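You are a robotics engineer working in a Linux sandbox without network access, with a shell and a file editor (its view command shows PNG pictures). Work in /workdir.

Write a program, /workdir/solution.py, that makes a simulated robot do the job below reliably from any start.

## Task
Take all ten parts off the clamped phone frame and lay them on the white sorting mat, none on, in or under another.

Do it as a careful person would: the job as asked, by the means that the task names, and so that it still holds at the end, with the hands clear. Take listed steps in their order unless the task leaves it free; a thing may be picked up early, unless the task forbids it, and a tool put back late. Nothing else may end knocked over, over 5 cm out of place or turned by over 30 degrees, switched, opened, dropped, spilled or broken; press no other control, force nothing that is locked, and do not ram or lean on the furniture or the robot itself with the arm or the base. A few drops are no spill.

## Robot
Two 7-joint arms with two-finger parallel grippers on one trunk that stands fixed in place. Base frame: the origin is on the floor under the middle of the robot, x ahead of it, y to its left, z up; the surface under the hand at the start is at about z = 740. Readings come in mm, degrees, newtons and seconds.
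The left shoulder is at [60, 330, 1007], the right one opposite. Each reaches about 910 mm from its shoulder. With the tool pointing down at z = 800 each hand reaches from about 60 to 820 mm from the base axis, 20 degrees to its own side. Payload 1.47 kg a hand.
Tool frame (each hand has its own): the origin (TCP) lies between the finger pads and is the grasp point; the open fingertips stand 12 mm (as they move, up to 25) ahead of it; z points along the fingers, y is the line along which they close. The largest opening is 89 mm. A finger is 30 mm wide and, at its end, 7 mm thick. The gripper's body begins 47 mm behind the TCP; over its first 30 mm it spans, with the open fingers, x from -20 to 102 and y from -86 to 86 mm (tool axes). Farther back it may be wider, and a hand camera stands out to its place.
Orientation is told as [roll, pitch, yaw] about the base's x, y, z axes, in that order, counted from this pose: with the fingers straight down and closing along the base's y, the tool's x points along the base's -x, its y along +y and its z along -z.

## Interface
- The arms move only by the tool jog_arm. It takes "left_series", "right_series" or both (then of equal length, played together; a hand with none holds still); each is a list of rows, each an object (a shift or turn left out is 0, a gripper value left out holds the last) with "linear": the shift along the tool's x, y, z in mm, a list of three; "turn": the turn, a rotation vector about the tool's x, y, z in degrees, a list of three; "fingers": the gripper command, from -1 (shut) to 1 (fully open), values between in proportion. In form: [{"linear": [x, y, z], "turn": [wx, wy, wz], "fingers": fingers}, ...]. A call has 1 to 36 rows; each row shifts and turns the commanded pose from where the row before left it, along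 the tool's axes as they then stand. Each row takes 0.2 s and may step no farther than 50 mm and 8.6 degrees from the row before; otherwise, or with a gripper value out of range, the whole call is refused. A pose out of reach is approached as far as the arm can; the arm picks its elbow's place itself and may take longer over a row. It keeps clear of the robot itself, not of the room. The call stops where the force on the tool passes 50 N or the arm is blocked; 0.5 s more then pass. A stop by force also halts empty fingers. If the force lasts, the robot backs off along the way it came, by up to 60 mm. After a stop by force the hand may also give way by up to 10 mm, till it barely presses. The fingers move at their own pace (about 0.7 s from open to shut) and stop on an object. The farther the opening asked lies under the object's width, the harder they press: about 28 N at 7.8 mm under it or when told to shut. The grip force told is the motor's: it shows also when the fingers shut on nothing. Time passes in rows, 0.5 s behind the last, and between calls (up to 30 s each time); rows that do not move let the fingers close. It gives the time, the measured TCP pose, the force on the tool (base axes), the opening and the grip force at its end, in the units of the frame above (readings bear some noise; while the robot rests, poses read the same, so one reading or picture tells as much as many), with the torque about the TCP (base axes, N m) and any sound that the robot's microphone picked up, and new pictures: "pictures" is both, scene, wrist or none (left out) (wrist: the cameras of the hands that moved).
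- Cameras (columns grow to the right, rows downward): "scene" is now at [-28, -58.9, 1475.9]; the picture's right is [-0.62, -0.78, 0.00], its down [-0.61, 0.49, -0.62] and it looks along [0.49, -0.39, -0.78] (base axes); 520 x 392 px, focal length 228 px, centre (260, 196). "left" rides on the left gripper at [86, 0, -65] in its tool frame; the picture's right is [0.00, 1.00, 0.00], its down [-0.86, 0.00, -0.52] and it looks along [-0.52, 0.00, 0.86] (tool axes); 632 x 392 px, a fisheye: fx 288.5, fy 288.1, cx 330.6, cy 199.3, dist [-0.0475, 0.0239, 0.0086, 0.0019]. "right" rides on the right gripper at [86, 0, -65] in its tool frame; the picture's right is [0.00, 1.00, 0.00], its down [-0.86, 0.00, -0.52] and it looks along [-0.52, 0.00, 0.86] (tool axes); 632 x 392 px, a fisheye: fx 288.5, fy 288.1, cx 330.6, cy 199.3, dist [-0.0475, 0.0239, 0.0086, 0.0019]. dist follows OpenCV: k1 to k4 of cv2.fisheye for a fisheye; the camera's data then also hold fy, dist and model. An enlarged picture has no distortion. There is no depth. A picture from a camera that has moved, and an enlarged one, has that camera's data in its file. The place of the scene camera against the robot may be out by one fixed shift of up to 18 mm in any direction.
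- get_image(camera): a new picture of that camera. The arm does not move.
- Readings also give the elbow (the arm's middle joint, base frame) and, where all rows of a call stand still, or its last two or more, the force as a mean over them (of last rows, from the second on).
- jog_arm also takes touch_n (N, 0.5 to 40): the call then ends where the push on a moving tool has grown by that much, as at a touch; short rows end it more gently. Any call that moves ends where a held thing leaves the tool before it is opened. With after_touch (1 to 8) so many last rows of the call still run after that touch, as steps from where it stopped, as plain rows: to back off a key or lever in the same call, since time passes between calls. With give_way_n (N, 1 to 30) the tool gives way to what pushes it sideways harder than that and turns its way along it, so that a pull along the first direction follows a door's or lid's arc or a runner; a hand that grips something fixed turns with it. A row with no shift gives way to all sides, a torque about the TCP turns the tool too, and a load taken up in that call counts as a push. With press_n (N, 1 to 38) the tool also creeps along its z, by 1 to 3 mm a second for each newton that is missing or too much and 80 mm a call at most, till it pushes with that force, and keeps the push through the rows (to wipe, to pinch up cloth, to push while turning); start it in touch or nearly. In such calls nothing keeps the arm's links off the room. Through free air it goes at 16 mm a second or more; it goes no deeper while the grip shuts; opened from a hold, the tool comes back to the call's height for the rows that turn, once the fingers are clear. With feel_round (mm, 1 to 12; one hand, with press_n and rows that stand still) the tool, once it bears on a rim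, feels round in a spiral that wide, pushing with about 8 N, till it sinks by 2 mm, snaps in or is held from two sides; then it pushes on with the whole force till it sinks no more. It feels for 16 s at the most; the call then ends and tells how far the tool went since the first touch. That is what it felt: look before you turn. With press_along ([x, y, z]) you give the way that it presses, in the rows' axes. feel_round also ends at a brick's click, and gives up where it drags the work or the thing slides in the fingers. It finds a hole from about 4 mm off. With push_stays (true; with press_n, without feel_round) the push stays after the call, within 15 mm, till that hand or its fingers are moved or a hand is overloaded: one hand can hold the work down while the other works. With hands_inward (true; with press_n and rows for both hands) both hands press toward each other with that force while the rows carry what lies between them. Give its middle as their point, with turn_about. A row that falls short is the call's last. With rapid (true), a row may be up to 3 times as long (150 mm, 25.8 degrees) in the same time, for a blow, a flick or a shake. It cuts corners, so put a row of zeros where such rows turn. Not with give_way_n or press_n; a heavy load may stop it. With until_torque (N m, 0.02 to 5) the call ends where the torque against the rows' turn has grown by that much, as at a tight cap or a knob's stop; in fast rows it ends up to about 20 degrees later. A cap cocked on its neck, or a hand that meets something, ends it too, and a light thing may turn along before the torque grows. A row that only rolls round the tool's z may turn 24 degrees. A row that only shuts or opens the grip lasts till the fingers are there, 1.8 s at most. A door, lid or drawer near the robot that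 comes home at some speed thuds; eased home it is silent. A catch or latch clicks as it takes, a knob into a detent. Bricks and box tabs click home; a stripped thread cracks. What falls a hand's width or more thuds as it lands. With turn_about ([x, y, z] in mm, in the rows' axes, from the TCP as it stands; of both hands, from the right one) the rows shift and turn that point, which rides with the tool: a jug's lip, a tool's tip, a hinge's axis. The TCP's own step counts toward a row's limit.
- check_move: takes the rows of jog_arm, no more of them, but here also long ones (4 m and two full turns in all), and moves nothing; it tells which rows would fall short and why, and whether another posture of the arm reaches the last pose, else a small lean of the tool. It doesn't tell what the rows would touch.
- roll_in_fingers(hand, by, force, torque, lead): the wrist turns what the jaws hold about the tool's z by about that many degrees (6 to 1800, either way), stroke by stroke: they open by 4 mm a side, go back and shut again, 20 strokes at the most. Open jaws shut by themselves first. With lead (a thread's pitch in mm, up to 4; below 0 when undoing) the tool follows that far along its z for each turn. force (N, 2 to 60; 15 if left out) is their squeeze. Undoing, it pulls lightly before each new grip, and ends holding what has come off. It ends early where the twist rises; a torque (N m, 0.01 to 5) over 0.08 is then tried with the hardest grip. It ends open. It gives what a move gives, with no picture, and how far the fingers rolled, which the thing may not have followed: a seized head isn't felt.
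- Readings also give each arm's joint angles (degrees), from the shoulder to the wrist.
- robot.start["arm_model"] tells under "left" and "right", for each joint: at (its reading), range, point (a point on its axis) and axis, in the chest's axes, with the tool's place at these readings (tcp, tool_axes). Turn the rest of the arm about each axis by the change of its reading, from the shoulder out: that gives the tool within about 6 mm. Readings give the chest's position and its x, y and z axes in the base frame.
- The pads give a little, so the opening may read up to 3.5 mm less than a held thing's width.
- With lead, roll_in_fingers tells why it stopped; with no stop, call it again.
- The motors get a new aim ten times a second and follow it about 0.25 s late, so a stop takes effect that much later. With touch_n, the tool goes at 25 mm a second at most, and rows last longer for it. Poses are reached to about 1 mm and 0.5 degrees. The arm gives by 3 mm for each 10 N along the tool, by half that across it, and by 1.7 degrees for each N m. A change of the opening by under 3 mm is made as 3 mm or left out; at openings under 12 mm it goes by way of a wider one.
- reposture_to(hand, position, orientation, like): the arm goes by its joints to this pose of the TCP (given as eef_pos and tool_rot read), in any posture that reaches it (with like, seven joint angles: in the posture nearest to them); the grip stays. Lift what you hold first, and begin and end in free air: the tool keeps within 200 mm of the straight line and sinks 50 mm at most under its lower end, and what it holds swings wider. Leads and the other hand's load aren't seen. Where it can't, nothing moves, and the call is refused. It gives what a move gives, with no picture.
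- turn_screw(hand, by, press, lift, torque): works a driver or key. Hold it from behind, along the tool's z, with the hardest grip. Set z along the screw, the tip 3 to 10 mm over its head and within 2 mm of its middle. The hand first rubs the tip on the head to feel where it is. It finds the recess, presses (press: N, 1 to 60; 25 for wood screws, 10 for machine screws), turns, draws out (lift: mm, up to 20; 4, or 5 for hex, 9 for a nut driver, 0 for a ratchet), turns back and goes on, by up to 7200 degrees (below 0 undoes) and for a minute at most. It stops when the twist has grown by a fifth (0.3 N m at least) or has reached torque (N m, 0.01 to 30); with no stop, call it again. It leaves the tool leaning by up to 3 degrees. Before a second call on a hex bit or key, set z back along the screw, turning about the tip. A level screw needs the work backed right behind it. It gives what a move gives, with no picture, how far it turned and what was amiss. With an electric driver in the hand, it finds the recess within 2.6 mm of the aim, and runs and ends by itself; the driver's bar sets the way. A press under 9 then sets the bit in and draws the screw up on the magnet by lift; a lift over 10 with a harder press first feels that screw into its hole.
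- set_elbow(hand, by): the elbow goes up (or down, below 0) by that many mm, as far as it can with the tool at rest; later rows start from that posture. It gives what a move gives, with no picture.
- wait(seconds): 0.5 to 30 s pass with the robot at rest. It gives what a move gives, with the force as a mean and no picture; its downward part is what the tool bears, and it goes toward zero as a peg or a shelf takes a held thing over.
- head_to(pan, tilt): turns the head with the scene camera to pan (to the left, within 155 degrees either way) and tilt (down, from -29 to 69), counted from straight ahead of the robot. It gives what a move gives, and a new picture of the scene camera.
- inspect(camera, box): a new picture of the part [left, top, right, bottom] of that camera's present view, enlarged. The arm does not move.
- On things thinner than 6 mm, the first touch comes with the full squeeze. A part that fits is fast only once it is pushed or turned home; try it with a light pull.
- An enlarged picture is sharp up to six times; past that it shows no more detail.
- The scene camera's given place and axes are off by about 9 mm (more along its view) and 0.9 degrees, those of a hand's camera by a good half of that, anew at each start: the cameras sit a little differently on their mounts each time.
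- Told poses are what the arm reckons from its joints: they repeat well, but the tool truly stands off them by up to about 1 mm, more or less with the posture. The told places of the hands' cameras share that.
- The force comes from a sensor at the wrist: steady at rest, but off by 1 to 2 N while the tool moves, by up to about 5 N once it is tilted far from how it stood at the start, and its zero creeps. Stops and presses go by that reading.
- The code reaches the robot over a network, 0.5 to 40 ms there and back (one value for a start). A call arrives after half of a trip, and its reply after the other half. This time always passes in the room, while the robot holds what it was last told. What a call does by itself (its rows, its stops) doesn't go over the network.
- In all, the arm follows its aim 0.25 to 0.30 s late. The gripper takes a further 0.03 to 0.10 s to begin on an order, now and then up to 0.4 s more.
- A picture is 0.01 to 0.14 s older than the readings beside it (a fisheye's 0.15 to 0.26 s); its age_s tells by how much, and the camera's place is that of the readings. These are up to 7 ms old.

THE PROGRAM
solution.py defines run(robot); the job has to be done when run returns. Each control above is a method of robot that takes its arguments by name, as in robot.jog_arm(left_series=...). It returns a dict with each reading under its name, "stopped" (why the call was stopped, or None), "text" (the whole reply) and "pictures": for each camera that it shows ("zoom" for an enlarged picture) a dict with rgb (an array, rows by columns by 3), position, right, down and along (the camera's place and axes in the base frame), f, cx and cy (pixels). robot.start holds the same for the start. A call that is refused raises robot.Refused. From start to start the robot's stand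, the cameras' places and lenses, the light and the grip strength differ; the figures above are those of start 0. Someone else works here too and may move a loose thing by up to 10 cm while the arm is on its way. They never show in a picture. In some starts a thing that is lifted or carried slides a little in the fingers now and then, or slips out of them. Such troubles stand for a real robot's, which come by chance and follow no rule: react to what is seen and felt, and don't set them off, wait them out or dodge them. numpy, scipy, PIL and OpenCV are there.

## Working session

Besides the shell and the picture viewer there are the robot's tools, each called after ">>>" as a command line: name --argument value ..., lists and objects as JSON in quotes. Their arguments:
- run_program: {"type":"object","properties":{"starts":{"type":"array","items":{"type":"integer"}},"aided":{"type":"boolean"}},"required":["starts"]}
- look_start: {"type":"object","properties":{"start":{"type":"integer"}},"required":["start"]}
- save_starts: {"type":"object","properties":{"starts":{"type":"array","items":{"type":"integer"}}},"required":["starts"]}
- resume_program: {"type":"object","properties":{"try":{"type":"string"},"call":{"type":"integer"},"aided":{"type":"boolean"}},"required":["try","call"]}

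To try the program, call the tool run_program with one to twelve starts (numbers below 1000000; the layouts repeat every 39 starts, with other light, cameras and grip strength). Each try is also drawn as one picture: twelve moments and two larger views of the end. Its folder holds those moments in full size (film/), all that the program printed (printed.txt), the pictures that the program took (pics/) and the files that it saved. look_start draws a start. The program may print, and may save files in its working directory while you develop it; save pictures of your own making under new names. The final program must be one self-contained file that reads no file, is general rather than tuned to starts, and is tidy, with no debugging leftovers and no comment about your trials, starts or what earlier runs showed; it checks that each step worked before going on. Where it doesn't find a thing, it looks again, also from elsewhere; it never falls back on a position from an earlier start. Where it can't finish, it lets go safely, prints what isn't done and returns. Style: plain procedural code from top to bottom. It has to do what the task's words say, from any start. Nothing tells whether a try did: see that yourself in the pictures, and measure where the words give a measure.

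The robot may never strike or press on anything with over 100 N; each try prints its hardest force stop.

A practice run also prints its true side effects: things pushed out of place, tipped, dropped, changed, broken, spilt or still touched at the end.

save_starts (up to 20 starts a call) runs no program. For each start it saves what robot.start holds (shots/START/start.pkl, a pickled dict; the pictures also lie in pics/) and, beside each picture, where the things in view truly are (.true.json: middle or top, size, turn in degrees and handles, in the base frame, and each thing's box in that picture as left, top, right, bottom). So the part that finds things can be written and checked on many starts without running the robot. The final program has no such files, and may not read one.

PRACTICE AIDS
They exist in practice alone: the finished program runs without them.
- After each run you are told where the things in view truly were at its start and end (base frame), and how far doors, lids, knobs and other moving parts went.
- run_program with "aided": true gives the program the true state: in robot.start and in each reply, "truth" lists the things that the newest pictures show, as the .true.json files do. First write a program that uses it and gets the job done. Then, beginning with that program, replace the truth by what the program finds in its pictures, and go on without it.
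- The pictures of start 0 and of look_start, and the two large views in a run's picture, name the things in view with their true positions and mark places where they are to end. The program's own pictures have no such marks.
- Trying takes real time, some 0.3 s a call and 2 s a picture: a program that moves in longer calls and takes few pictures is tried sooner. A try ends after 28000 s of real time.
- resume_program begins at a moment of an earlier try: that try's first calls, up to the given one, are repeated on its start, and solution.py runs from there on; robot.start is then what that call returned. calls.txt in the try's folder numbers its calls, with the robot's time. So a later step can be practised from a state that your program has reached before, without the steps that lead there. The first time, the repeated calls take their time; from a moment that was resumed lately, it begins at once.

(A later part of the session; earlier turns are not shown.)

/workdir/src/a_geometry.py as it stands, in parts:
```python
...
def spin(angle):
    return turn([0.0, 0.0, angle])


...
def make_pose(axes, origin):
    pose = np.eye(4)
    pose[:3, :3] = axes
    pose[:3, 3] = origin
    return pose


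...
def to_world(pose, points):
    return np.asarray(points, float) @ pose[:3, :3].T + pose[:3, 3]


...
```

>>> run_program --starts '[0,4]' --aided true

```text
start 0: the program crashed; ended at 6 s after 4 calls; force stops 0; side effects: none; picture: runs/015_start0/film.png
truly, at the start (base frame, mm): white sorting mat top [414.0, -550.0, 740.0], turned 90.0 degrees; blue charging board middle [436.0, -188.0, 764.0], turned -90.0 degrees; vibration motor middle [402.0, -188.0, 764.0], turned -90.0 degrees; green main board middle [429.0, -286.0, 764.0], turned -90.0 degrees; earpiece middle [429.0, -317.0, 764.0], turned -90.0 degrees; small camera module middle [408.0, -317.0, 765.0], turned -90.0 degrees; large camera module middle [451.0, -317.0, 765.0], turned -90.0 degrees; black pouch battery middle [429.0, -233.0, 764.0], turned -90.0 degrees; orange ribbon connector middle [422.0, -239.0, 768.0], turned -90.0 degrees; loudspeaker module middle [445.0, -188.0, 768.0], turned -90.0 degrees; antenna cover middle [446.0, -286.0, 768.0], turned -90.0 degrees; clamped phone frame middle [429.0, -250.0, 755.0], turned -90.0 degrees; blue work board middle [424.0, -250.0, 743.0], turned -90.0 degrees
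truly, at the end (base frame, mm): white sorting mat top [414.0, -550.0, 740.0], turned 90.0 degrees; blue charging board middle [436.0, -188.0, 764.0], turned -90.0 degrees; vibration motor middle [402.0, -188.0, 764.0], turned -90.0 degrees; green main board middle [429.0, -286.0, 764.0], turned -90.0 degrees; earpiece middle [429.0, -317.0, 764.0], turned -90.0 degrees; small camera module middle [408.0, -317.0, 765.0], turned -90.0 degrees; large camera module middle [451.0, -317.0, 765.0], turned -90.0 degrees; black pouch battery middle [429.0, -233.0, 764.0], turned -90.0 degrees; orange ribbon connector middle [422.0, -239.0, 768.0], turned -90.0 degrees; loudspeaker module middle [445.0, -188.0, 768.0], turned -90.0 degrees; antenna cover middle [446.0, -286.0, 768.0], turned -90.0 degrees; clamped phone frame middle [429.0, -250.0, 755.0], turned -90.0 degrees; blue work board middle [424.0, -250.0, 743.0], turned -90.0 degrees
70 None [-32.9, -11.9, 45.0, 144.3, 12.1, 44.9, 100.8] [0.8]
Traceback (most recent call last):
  File "solution.py", line 193, in run
    snap([140,5,520,385])
    ~~~~^^^^^^^^^^^^^^^^^
  File "solution.py", line 182, in snap
    out.append({'pic':r['pictures']['zoom'],'tool':read_tool(r),'w':r['right_width'],'q':r['right_joint angles']})
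                                                   ~~~~~~~~~^^^
  File "solution.py", line 61, in read_tool
    axes = Rotation.from_euler("xyz", reading[hand + "_tool_rot"], degrees=True).as_matrix()
                                      ~~~~~~~^^^^^^^^^^^^^^^^^^^^
KeyError: 'right_tool_rot'

start 4: the program crashed; ended at 10 s after 4 calls; force stops 0; side effects: none; picture: runs/015_start4/film.png
truly, at the start (base frame, mm): white sorting mat top [858.0, -132.0, 740.0], turned 135.0 degrees; blue charging board middle [618.0, 140.0, 764.0], turned -45.0 degrees; vibration motor middle [594.0, 116.0, 764.0], turned -45.0 degrees; green main board middle [682.0, 66.0, 764.0], turned -45.0 degrees; earpiece middle [704.0, 44.0, 764.0], turned -45.0 degrees; large camera module middle [720.0, 59.0, 765.0], turned -45.0 degrees; black pouch battery middle [645.0, 103.0, 764.0], turned -45.0 degrees; orange ribbon connector middle [644.0, 94.0, 768.0], turned -45.0 degrees; loudspeaker module middle [624.0, 146.0, 768.0], turned -45.0 degrees; antenna cover middle [694.0, 78.0, 768.0], turned -45.0 degrees; clamped phone frame middle [657.0, 91.0, 755.0], turned -45.0 degrees; blue work board middle [653.0, 88.0, 743.0], turned -45.0 degrees
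truly, at the end (base frame, mm): blue charging board middle [618.0, 140.0, 764.0], turned -45.0 degrees; vibration motor middle [594.0, 116.0, 764.0], turned -45.0 degrees; green main board middle [682.0, 66.0, 764.0], turned -45.0 degrees; earpiece middle [704.0, 44.0, 764.0], turned -45.0 degrees; small camera module middle [689.0, 29.0, 765.0], turned -45.0 degrees; large camera module middle [720.0, 59.0, 765.0], turned -45.0 degrees; black pouch battery middle [645.0, 103.0, 764.0], turned -45.0 degrees; orange ribbon connector middle [644.0, 94.0, 768.0], turned -45.0 degrees; loudspeaker module middle [624.0, 146.0, 768.0], turned -45.0 degrees; antenna cover middle [694.0, 78.0, 768.0], turned -45.0 degrees; clamped phone frame middle [657.0, 91.0, 755.0], turned -45.0 degrees; blue work board middle [653.0, 88.0, 743.0], turned -45.0 degrees
70 None [52.3, 55.0, -31.8, 59.7, 28.6, 64.0, 97.7] [0.8]
Traceback (most recent call last):
  File "solution.py", line 193, in run
    snap([140,5,520,385])
    ~~~~^^^^^^^^^^^^^^^^^
  File "solution.py", line 182, in snap
    out.append({'pic':r['pictures']['zoom'],'tool':read_tool(r),'w':r['right_width'],'q':r['right_joint angles']})
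                                                   ~~~~~~~~~^^^
  File "solution.py", line 61, in read_tool
    axes = Rotation.from_euler("xyz", reading[hand + "_tool_rot"], degrees=True).as_matrix()
                                      ~~~~~~~^^^^^^^^^^^^^^^^^^^^
KeyError: 'right_tool_rot'
```

```bash
cd /workdir && ls && cat src/a_geometry.py src/c_motion.py dev/collect.py
```

```text
body.py
dev
lib0.py
mont.py
pics
runs
shots
solution.py
src
start0
survey.py
survey2.py
v
"""Take the ten parts off the clamped phone frame and lay them apart on the white mat."""
import cv2
import numpy as np
from scipy.spatial.transform import Rotation

TABLE_Z = 740.0
UP = np.array([0.0, 0.0, 1.0])
TOOL_DOWN = np.diag([-1.0, 1.0, -1.0])
FULL_OPENING = 88.9


# ---------------------------------------------------------------- poses

def turn(vector):
    """Rotation matrices from rotation vectors in degrees."""
    return Rotation.from_rotvec(np.asarray(vector, float), degrees=True).as_matrix()


def turn_vector(matrix):
    return Rotation.from_matrix(matrix).as_rotvec(degrees=True)


def spin(angle):
    return turn([0.0, 0.0, angle])


def unit(vector):
    return vector / np.maximum(np.linalg.norm(vector, axis=-1, keepdims=True), 1e-9)


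def make_pose(axes, origin):
    pose = np.eye(4)
    pose[:3, :3] = axes
    pose[:3, 3] = origin
    return pose


def shifted(pose, shift):
    return make_pose(pose[:3, :3], pose[:3, 3] + shift)


def to_world(pose, points):
    return np.asarray(points, float) @ pose[:3, :3].T + pose[:3, 3]


def to_local(pose, points):
    return (np.asarray(points, float) - pose[:3, 3]) @ pose[:3, :3]


def heading(vector):
    return np.degrees(np.arctan2(vector[1], vector[0]))


def wrap(angle):
    return (angle + 180.0) % 360.0 - 180.0


# ---------------------------------------------------------------- moving the arm

def read_tool(reading, hand="right"):
    axes = Rotation.from_euler("xyz", reading[hand + "_tool_rot"], degrees=True).as_matrix()
    return make_pose(axes @ TOOL_DOWN, reading[hand + "_eef_pos"])


def tip_length(opening):
    """How far the fingertips stand ahead of the TCP; they swing on 55 mm links."""
    return np.sqrt(55.0 ** 2 - (opening / 2 - 9.0) ** 2) - 29.7


def finger_command(opening):
    return -1.0 if opening <= 0 else float(min((opening + 0.3) / (FULL_OPENING / 2) - 1, 1.0))


def tool_axes(yaw, lean):
    """Tool axes from a yaw and a lean, which is a level rotation vector."""
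    return turn(lean) @ spin(yaw) @ TOOL_DOWN


def yaw_and_lean(axes):
    pointing = axes[:, 2]
    lean = unit(np.cross(-UP, pointing)) * np.degrees(np.arccos(np.clip(-pointing[2], -1, 1)))
    return heading((turn(-lean) @ axes @ TOOL_DOWN)[:, 0]), lean


def outward(job, point):
    """The level direction from the right shoulder to a point."""
    return unit((np.asarray(point, float) - job["shoulder"]) * [1, 1, 0])


def arm_strain(job, axes, origins):
    """0 where the right arm holds these tool poses at ease, rising to 1 at its limits."""
    pointing = axes[:, 2]
    hub = np.atleast_2d(origins) - 247.0 * pointing - job["shoulder"]
    offset = unit(hub - np.outer(hub @ pointing, pointing))
    wrist = hub - 76.0 * offset
    span = np.linalg.norm(wrist, axis=1)
    along = unit(wrist)
    rise = unit(UP - along[:, 2:] * along)
    near = np.clip((span ** 2 + 297.7 ** 2 - 351.2 ** 2) / (2 * span), -297.7, 297.7)
    elbow = along * near[:, None] + rise * np.sqrt(297.7 ** 2 - near ** 2)[:, None]
    forearm = unit(wrist - elbow)
    bend = np.degrees(np.arctan2(np.sum(forearm * offset, axis=1), forearm @ pointing)) + 12.7
    sideways = np.cross(pointing, offset)
    roll = np.degrees(np.arctan2(sideways @ axes[:, 1], offset @ axes[:, 0]))
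    return np.maximum.reduce([(span - 615.0) / 26.0, (230.0 - span) / 60.0, (35.0 - bend) / 22.0,
                              (np.abs(roll) - 115.0) / 25.0, np.zeros(len(span))])


def note_reply(job, reply):
    job["reading"] = reply
    job["tool"] = read_tool(reply)
    job["opening"] = reply["right_width"]


def path_to(job, goal, step):
    """Poses from the commanded one to the goal, turning the way that the wrist has room for."""
    start = job["command"]
    yaw, lean = yaw_and_lean(start[:3, :3])
    goal_yaw, goal_lean = yaw_and_lean(goal[:3, :3])
    swing = wrap(heading(outward(job, goal[:3, 3])) - heading(outward(job, start[:3, 3])))
    wrist = job["reading"]["right_joint angles"][6] + swing
    change = wrap(goal_yaw - yaw)
    if abs(change) > 25:
        change = min((change - 360, change, change + 360), key=lambda c: abs(wrist - c))
    shift = goal[:3, 3] - start[:3, 3]
    count = int(max(np.linalg.norm(shift) / step, np.hypot(change, np.linalg.norm(goal_lean - lean)) / 7.0)) + 1
    return [make_pose(tool_axes(yaw + change * s, lean + (goal_lean - lean) * s), start[:3, 3] + shift * s)
            for s in np.arange(1, count + 1) / count]


def follow(job, path, opening=None, rest=0, **options):
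    """Jog the right hand through the poses; tells why it stopped early, or None."""
    path = path + [path[-1]] * rest
    for first in range(0, len(path), 36):
        poses, rows = [job["command"]], []
        for goal in path[first:first + 36]:
            linear = np.round(to_local(poses[-1], goal[:3, 3]), 1)
            angles = np.round(turn_vector(poses[-1][:3, :3].T @ goal[:3, :3]), 1)
            rows.append({"linear": linear.tolist(), "turn": angles.tolist()})
            poses.append(poses[-1] @ make_pose(turn(angles), linear))
        if opening is not None:
            rows[0]["fingers"] = finger_command(opening)
        reply = job["robot"].jog_arm(right_series=rows, **options)
        note_reply(job, reply)
        stopped = reply["stopped"] or ("out of reach" if "out of reach" in reply["text"] else None)
        miss = job["tool"][:3, 3] - poses[-1][:3, 3]
        twist = turn_vector(job["tool"][:3, :3] @ poses[-1][:3, :3].T)
        if stopped or np.linalg.norm(miss) > 6 or np.linalg.norm(twist) > 3:
            job["command"] = job["tool"]
        elif np.linalg.norm(reply["right_force"]) > 2:
            job["command"] = poses[-1]
        else:
            job["command"] = make_pose(turn(0.3 * twist) @ poses[-1][:3, :3], poses[-1][:3, 3] + 0.3 * miss)
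        if stopped:
            return stopped
    return None


def move(job, goal, step=40.0, **options):
    return follow(job, path_to(job, goal, step), **options)


def set_opening(job, opening):
    note_reply(job, job["robot"].jog_arm(right_series=[{"fingers": finger_command(opening)}]))


import pickle
def fish(p,X):
    d=X-p['position']; c=np.array([d@p['right'],d@p['down'],d@p['along']])
    r=np.hypot(c[0],c[1]); th=np.arctan2(r,c[2]); k=p['dist']
    td=th*(1+k[0]*th**2+k[1]*th**4+k[2]*th**6+k[3]*th**8)
    return np.array([p['cx']+p['f']*td*c[0]/r,p['cy']+p['fy']*td*c[1]/r])
def run(robot):
    job={'robot':robot,'shoulder':np.array([60,-330,1007.])}
    note_reply(job,robot.start); job['command']=job['tool']
    T={t['name']:t for t in robot.start['truth']}
    f=T['clamped phone frame']; c=np.array([*f['centre'][:2],765.])
    if robot.start['left_eef_pos'][1]<200: robot.jog_arm(left_series=[{'linear':[0,40,0]}]*8)
    out=[]
    def snap(box):
        r=robot.inspect(camera='right',box=box)
        out.append({'pic':r['pictures']['zoom'],'tool':read_tool(r),'w':r['right_width'],'q':r['right_joint angles']})
    rad=heading(outward(job,c))
    move(job,shifted(job['command'],[0,0,30]))
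    for lean in (0,8,16,24):
        L=np.cross(outward(job,c),UP)*lean
        A=tool_axes(rad+180,L)
        if arm_strain(job,A,c-A[:,2]*110)[0]<0.5: break
    for yaw,h,off in [(70,100,0),(125,100,0),(180,100,0),(235,100,0),(290,100,0),(270,60,30),(180,60,30),(90,60,30),(180,130,50)]:
        A=tool_axes(rad+yaw,L)
        s=move(job,make_pose(A,c-A[:,2]*h-A[:,0]*off),opening=70,rest=2)
        print(yaw,s,job['reading']['right_joint angles'],arm_strain(job,A,job['tool'][:3,3]).round(2))
        snap([140,5,520,385])
    for w in (70,40,15):
        move(job,make_pose(A,c+[0,0,130]+outward(job,c)@spin(90)*250*1-outward(job,c)*60),opening=w,rest=5)
        snap([180,90,480,390])
    pickle.dump({'views':out,'truth':T,'start':{k:v for k,v in robot.start.items()}},open('out.pkl','wb'))
```

```bash
cd /workdir && sed -i "s|out.append({'pic':r\['pictures'\]\['zoom'\],'tool':read_tool(r),'w':r\['right_width'\],'q':r\['right_joint angles'\]})|out.append({'pic':r['pictures']['zoom'],'tool':job['tool'],'w':job['opening'],'q':job['reading']['right_joint angles']})|" dev/collect.py && grep -n "out.append" dev/collect.py && cat src/a_geometry.py src/c_motion.py dev/collect.py > solution.py && ls shots | head -50 && ls shots/0 && cat shots/0/pics/*scene*.true.json | head -c 5000
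```

```text
18:        out.append({'pic':r['pictures']['zoom'],'tool':job['tool'],'w':job['opening'],'q':job['reading']['right_joint angles']})
0
1
10
11
12
13
14
15
16
17
18
19
2
20
21
22
23
24
25
26
27
28
29
3
30
31
32
33
34
35
36
37
38
4
5
6
7
8
9
pics
start.pkl
{"time_s": 0.0, "things": [{"name": "white sorting mat", "top": [414.0, -550.0, 740.0], "size": [270.0, 260.0], "yaw": 90.0}, {"name": "blue charging board", "centre": [436.0, -188.0, 764.0], "size": [18.0, 46.0, 3.0], "yaw": -90.0, "tilt": 0, "foot_top_z": [763.0, 766.0]}, {"name": "vibration motor", "centre": [402.0, -188.0, 764.0], "size": [10.0, 10.0, 4.0], "yaw": -90.0, "tilt": 0, "foot_top_z": [762.0, 766.0]}, {"name": "green main board", "centre": [429.0, -286.0, 764.0], "size": [34.0, 60.0, 3.0], "yaw": -90.0, "tilt": 0, "foot_top_z": [763.0, 766.0], "box": [221, 202, 237, 213]}, {"name": "earpiece", "centre": [429.0, -317.0, 764.0], "size": [9.0, 13.0, 5.0], "yaw": -90.0, "tilt": 0, "foot_top_z": [762.0, 766.0]}, {"name": "small camera module", "centre": [408.0, -317.0, 765.0], "size": [9.0, 9.0, 6.0], "yaw": -90.0, "tilt": 0, "foot_top_z": [762.0, 768.0]}, {"name": "large camera module", "centre": [451.0, -317.0, 765.0], "size": [13.0, 13.0, 8.0], "yaw": -90.0, "tilt": 0, "foot_top_z": [762.0, 769.0]}, {"name": "black pouch battery", "centre": [429.0, -233.0, 764.0], "size": [56.0, 62.0, 5.0], "yaw": -90.0, "tilt": 0, "foot_top_z": [762.0, 767.0], "box": [206, 203, 228, 222]}, {"name": "orange ribbon connector", "centre": [422.0, -239.0, 768.0], "size": [111.0, 11.0, 3.0], "yaw": -90.0, "tilt": 0, "foot_top_z": [766.0, 769.0], "box": [205, 204, 232, 221]}, {"name": "loudspeaker module", "centre": [445.0, -188.0, 768.0], "size": [17.0, 28.0, 5.0], "yaw": -90.0, "tilt": 0, "foot_top_z": [766.0, 771.0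], "box": [200, 211, 208, 219]}, {"name": "antenna cover", "centre": [446.0, -286.0, 768.0], "size": [32.0, 26.0, 4.0], "yaw": -90.0, "tilt": 0, "foot_top_z": [766.0, 770.0], "box": [221, 197, 231, 206]}, {"name": "clamped phone frame", "centre": [429.0, -250.0, 755.0], "size": [216.0, 108.0, 18.0], "yaw": -90.0, "tilt": 0, "foot_top_z": [746.0, 764.0], "box": [189, 190, 252, 238]}, {"name": "blue work board", "centre": [424.0, -250.0, 743.0], "size": [270.0, 170.0, 6.0], "yaw": -90.0, "tilt": 0, "foot_top_z": [740.0, 746.0], "box": [180, 184, 262, 250]}]}
```

>>> run_program --starts '[0,4]' --aided true

```text
start 0: the program ran to its end; ended at 36 s after 26 calls; force stops 0; side effects: none; picture: runs/016_start0/film.png
truly, at the start (base frame, mm): white sorting mat top [414.0, -550.0, 740.0], turned 90.0 degrees; blue charging board middle [436.0, -188.0, 764.0], turned -90.0 degrees; vibration motor middle [402.0, -188.0, 764.0], turned -90.0 degrees; green main board middle [429.0, -286.0, 764.0], turned -90.0 degrees; earpiece middle [429.0, -317.0, 764.0], turned -90.0 degrees; small camera module middle [408.0, -317.0, 765.0], turned -90.0 degrees; large camera module middle [451.0, -317.0, 765.0], turned -90.0 degrees; black pouch battery middle [429.0, -233.0, 764.0], turned -90.0 degrees; orange ribbon connector middle [422.0, -239.0, 768.0], turned -90.0 degrees; loudspeaker module middle [445.0, -188.0, 768.0], turned -90.0 degrees; antenna cover middle [446.0, -286.0, 768.0], turned -90.0 degrees; clamped phone frame middle [429.0, -250.0, 755.0], turned -90.0 degrees; blue work board middle [424.0, -250.0, 743.0], turned -90.0 degrees
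truly, at the end (base frame, mm): white sorting mat top [414.0, -550.0, 740.0], turned 90.0 degrees; blue charging board middle [436.0, -188.0, 764.0], turned -90.0 degrees; vibration motor middle [402.0, -188.0, 764.0], turned -90.0 degrees; green main board middle [429.0, -286.0, 764.0], turned -90.0 degrees; earpiece middle [429.0, -317.0, 764.0], turned -90.0 degrees; small camera module middle [408.0, -317.0, 765.0], turned -90.0 degrees; large camera module middle [451.0, -317.0, 765.0], turned -90.0 degrees; black pouch battery middle [429.0, -233.0, 764.0], turned -90.0 degrees; orange ribbon connector middle [422.0, -239.0, 768.0], turned -90.0 degrees; loudspeaker module middle [445.0, -188.0, 768.0], turned -90.0 degrees; antenna cover middle [446.0, -286.0, 768.0], turned -90.0 degrees; clamped phone frame middle [429.0, -250.0, 755.0], turned -90.0 degrees; blue work board middle [424.0, -250.0, 743.0], turned -90.0 degrees
70 None [-32.9, -11.9, 45.1, 144.2, 12.0, 45.1, 100.8] [0.8]
125 None [-24.8, -10.9, 37.0, 144.7, 9.6, 44.3, 47.4] [0.]
180 None [-17.9, -9.9, 30.0, 144.5, 7.3, 44.4, -5.6] [0.]
235 None [-11.6, -9.3, 23.9, 144.5, 5.3, 44.3, -58.8] [0.]
290 None [-5.7, -9.0, 18.1, 144.6, 3.8, 44.1, -112.8] [0.8]
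270 None [-9.2, -3.0, 17.0, 146.6, 1.7, 36.4, -95.9] [0.8]
180 None [-16.3, -9.9, 29.5, 152.9, 8.1, 35.7, -6.1] [0.]
90 None [-22.2, -3.7, 39.3, 146.8, 3.8, 35.9, 91.9] [0.8]
180 None [-9.1, -23.7, 21.2, 151.2, 10.5, 51.7, -8.5] [0.]

start 4: the program ran to its end; ended at 39 s after 26 calls; force stops 0; side effects: none; picture: runs/016_start4/film.png
truly, at the start (base frame, mm): white sorting mat top [858.0, -132.0, 740.0], turned 135.0 degrees; blue charging board middle [618.0, 140.0, 764.0], turned -45.0 degrees; vibration motor middle [594.0, 116.0, 764.0], turned -45.0 degrees; green main board middle [682.0, 66.0, 764.0], turned -45.0 degrees; earpiece middle [704.0, 44.0, 764.0], turned -45.0 degrees; large camera module middle [720.0, 59.0, 765.0], turned -45.0 degrees; black pouch battery middle [645.0, 103.0, 764.0], turned -45.0 degrees; orange ribbon connector middle [644.0, 94.0, 768.0], turned -45.0 degrees; loudspeaker module middle [624.0, 146.0, 768.0], turned -45.0 degrees; antenna cover middle [694.0, 78.0, 768.0], turned -45.0 degrees; clamped phone frame middle [657.0, 91.0, 755.0], turned -45.0 degrees; blue work board middle [653.0, 88.0, 743.0], turned -45.0 degrees
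truly, at the end (base frame, mm): white sorting mat top [858.0, -132.0, 740.0], turned 135.0 degrees; blue charging board middle [618.0, 140.0, 764.0], turned -45.0 degrees; vibration motor middle [594.0, 116.0, 764.0], turned -45.0 degrees; green main board middle [682.0, 66.0, 764.0], turned -45.0 degrees; earpiece middle [704.0, 44.0, 764.0], turned -45.0 degrees; small camera module middle [689.0, 29.0, 765.0], turned -45.0 degrees; large camera module middle [720.0, 59.0, 765.0], turned -45.0 degrees; black pouch battery middle [645.0, 103.0, 764.0], turned -45.0 degrees; orange ribbon connector middle [644.0, 94.0, 768.0], turned -45.0 degrees; loudspeaker module middle [624.0, 146.0, 768.0], turned -45.0 degrees; antenna cover middle [694.0, 78.0, 768.0], turned -45.0 degrees; clamped phone frame middle [657.0, 91.0, 755.0], turned -45.0 degrees; blue work board middle [653.0, 88.0, 743.0], turned -45.0 degrees
70 None [52.3, 55.0, -31.8, 59.7, 28.6, 64.0, 97.7] [0.8]
125 None [47.2, 52.6, -21.9, 60.5, 19.9, 62.0, 46.3] [0.]
180 None [43.2, 51.6, -14.2, 60.5, 12.4, 61.3, -5.3] [0.]
235 None [37.3, 50.6, -3.6, 61.2, 3.1, 60.2, -56.3] [0.]
290 None [32.8, 50.6, 4.2, 61.1, -3.9, 60.2, -108.3] [0.8]
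270 None [32.0, 55.1, 1.2, 59.7, -0.6, 57.4, -92.3] [0.8]
180 None [46.1, 48.3, -16.0, 74.4, 15.1, 51.1, -7.8] [0.]
90 None [53.1, 58.6, -29.0, 58.9, 27.6, 60.5, 80.7] [0.8]
180 None [47.9, 37.3, -17.3, 81.6, 12.8, 55.1, -7.0] [0.]
```

```bash
cd /workdir && cat > dev/showviews.py <<'E'
import pickle,sys,cv2,numpy as np
d=pickle.load(open(sys.argv[1],'rb'))
ims=[cv2.resize(v['pic']['rgb'][...,::-1],(400,400),interpolation=cv2.INTER_AREA) for v in d['views']]
while len(ims)%4: ims.append(np.zeros_like(ims[0]))
cv2.imwrite(sys.argv[2],np.vstack([np.hstack(ims[i:i+4]) for i in range(0,len(ims),4)]))
print([ (v['pic']['rgb'].shape,round(v['pic']['f'],1)) for v in d['views']], d['views'][0]['pic'].keys())
E
python dev/showviews.py runs/016_start0/out.pkl v/c0.png; python dev/showviews.py runs/016_start4/out.pkl v/c4.png
```

```text
[((632, 632, 3), 318.3), ((632, 632, 3), 318.3), ((632, 632, 3), 318.3), ((632, 632, 3), 318.3), ((632, 632, 3), 318.3), ((632, 632, 3), 318.3), ((632, 632, 3), 318.3), ((632, 632, 3), 318.3), ((632, 632, 3), 318.3), ((632, 632, 3), 442.8), ((632, 632, 3), 442.8), ((632, 632, 3), 442.8)] dict_keys(['position', 'right', 'down', 'along', 'f', 'cx', 'cy', 'age_s', 'rgb'])
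[((632, 632, 3), 318.3), ((632, 632, 3), 318.3), ((632, 632, 3), 318.3), ((632, 632, 3), 318.3), ((632, 632, 3), 318.3), ((632, 632, 3), 318.3), ((632, 632, 3), 318.3), ((632, 632, 3), 318.3), ((632, 632, 3), 318.3), ((632, 632, 3), 442.8), ((632, 632, 3), 442.8), ((632, 632, 3), 442.8)] dict_keys(['position', 'right', 'down', 'along', 'f', 'cx', 'cy', 'age_s', 'rgb'])
```

View /workdir/v/c0.png

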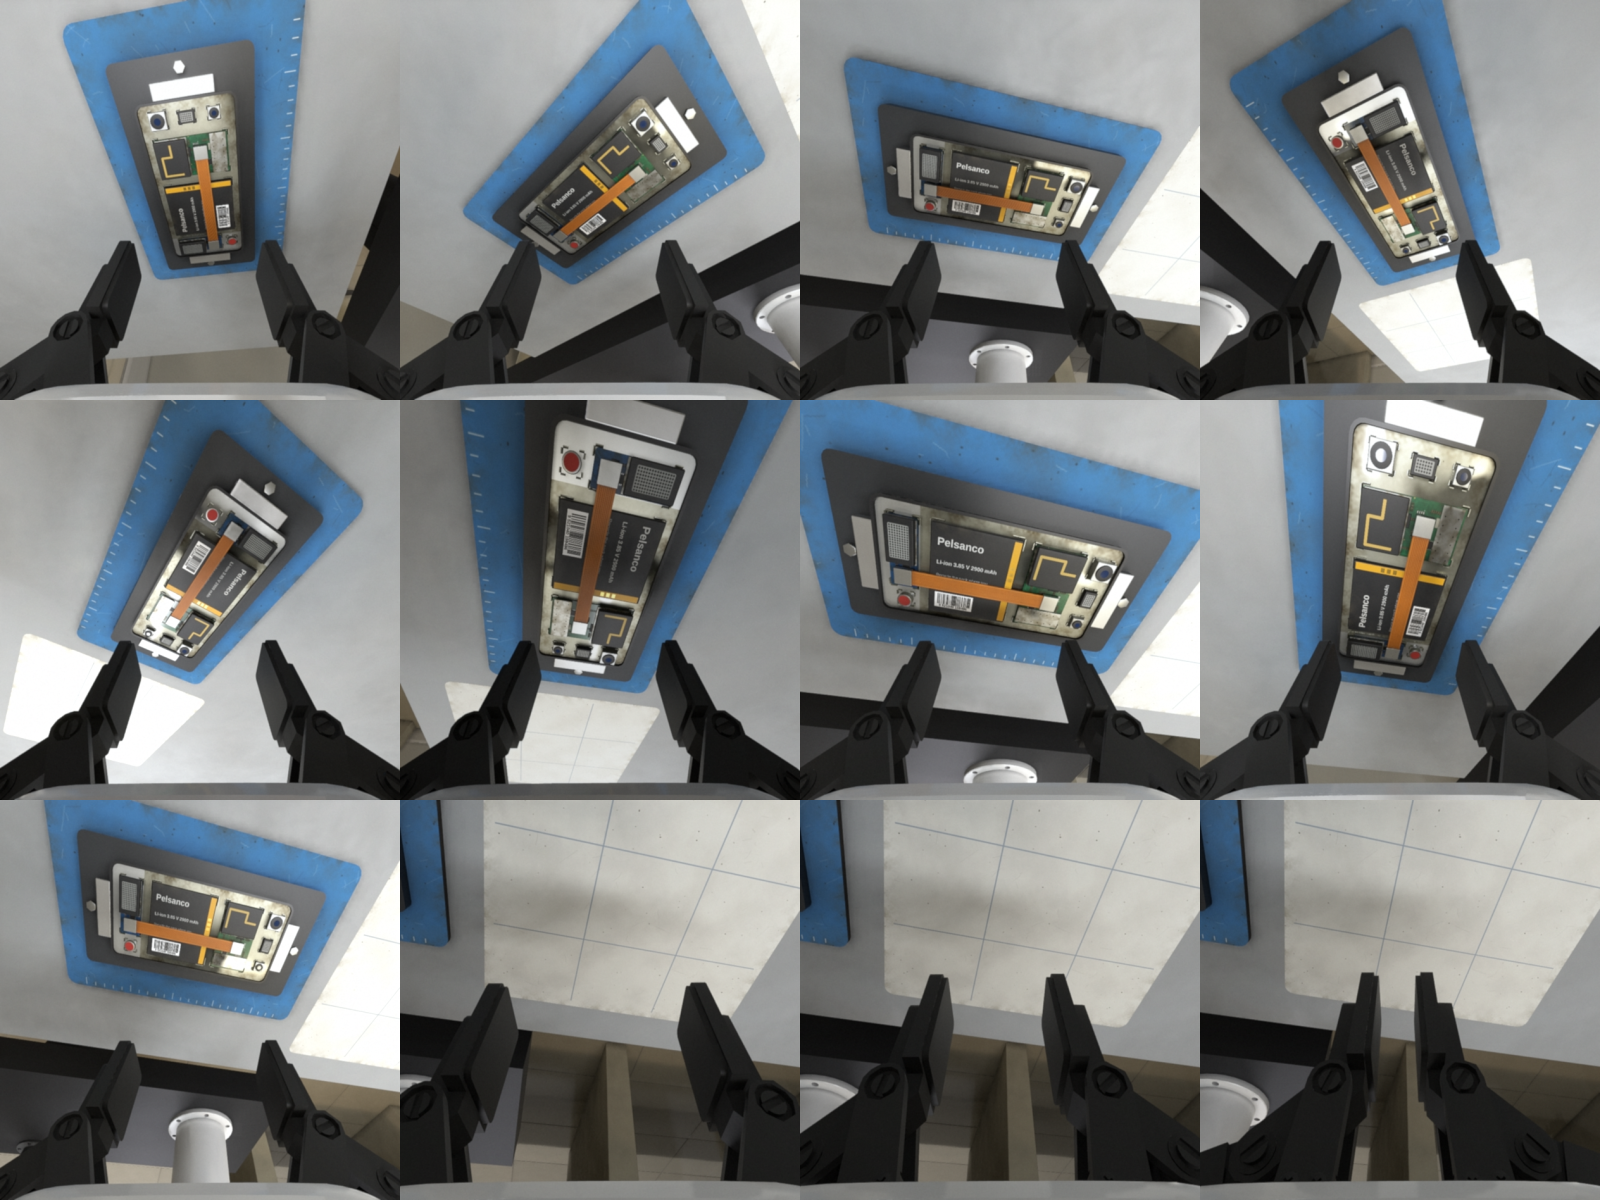

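View /workdir/v/c4.png

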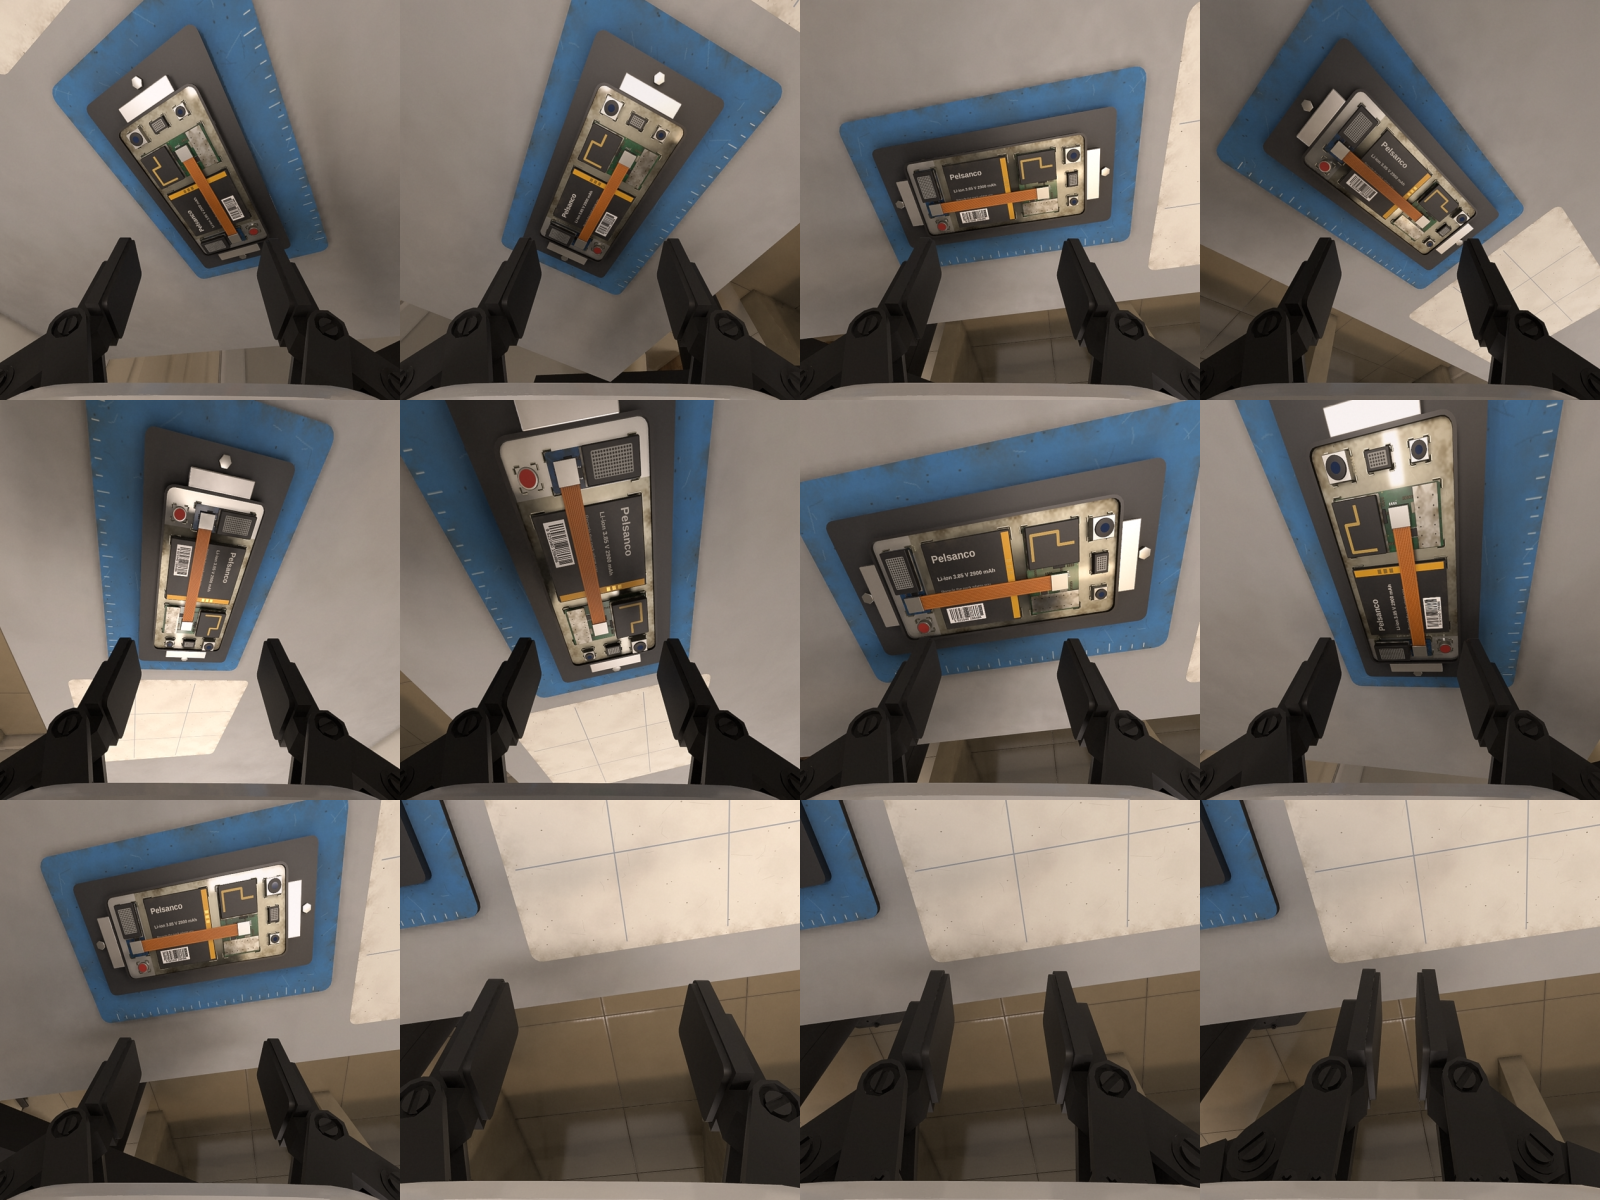

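```bash
cd /workdir && cat > dev/ortho0.py <<'E'
import pickle,sys,cv2,numpy as np
sys.path.insert(0,'src')
from a_geometry import *
d=pickle.load(open('runs/016_start0/out.pkl','rb'))
f=d['truth']['clamped phone frame']; P=make_pose(spin(f['yaw']),[*f['centre'][:2],0])
s=5
U,V=np.meshgrid(np.arange(-145,145,1/s),np.arange(95,-105,-1/s))
v=d['views'][6]['pic']
X=to_world(P,np.stack([U,V,np.full_like(U,764)],-1))-v['position']
z=X@v['along']
im=cv2.remap(v['rgb'][...,::-1].copy(),(v['cx']+v['f']*(X@v['right'])/z).astype('f4'),(v['cy']+v['f']*(X@v['down'])/z).astype('f4'),cv2.INTER_CUBIC)
cv2.imwrite('v/o.png',im)
print({k:v[k] for k in v if k!='rgb'})
E
python dev/ortho0.py; ls runs; ls runs/008_start0/pics | head -30; ls v
```

```text
{'position': array([ 483.4, -237.7,  891.4]), 'right': array([ 0.2171, -0.9761,  0.0019]), 'down': array([-0.8384, -0.1855,  0.5126]), 'along': array([-0.5   , -0.1129, -0.8586]), 'f': 318.3, 'cx': 317.4, 'cy': 326.3, 'age_s': 0.204}
003_start0
004_start0
005_start0
006_start0
007_start0
008_start0
009_start0
010_start0
011_start0
012_start0
013_start0
014_start10
014_start15
014_start18
014_start20
014_start5
014_start8
015_start0
015_start4
016_start0
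016_start4
000_left.json
000_left.png
000_right.json
000_right.png
000_scene.json
000_scene.png
008_right.json
008_right.png
010_zoom.json
010_zoom.png
024_right.json
024_right.png
025_zoom.json
025_zoom.png
038_right.json
038_right.png
040_zoom.json
040_zoom.png
053_right.json
053_right.png
055_zoom.json
055_zoom.png
069_right.json
069_right.png
070_zoom.json
070_zoom.png
084_right.json
084_right.png
085_zoom.json
085_zoom.png
a.png
b.png
c0.png
c4.png
m1.png
o.png
```

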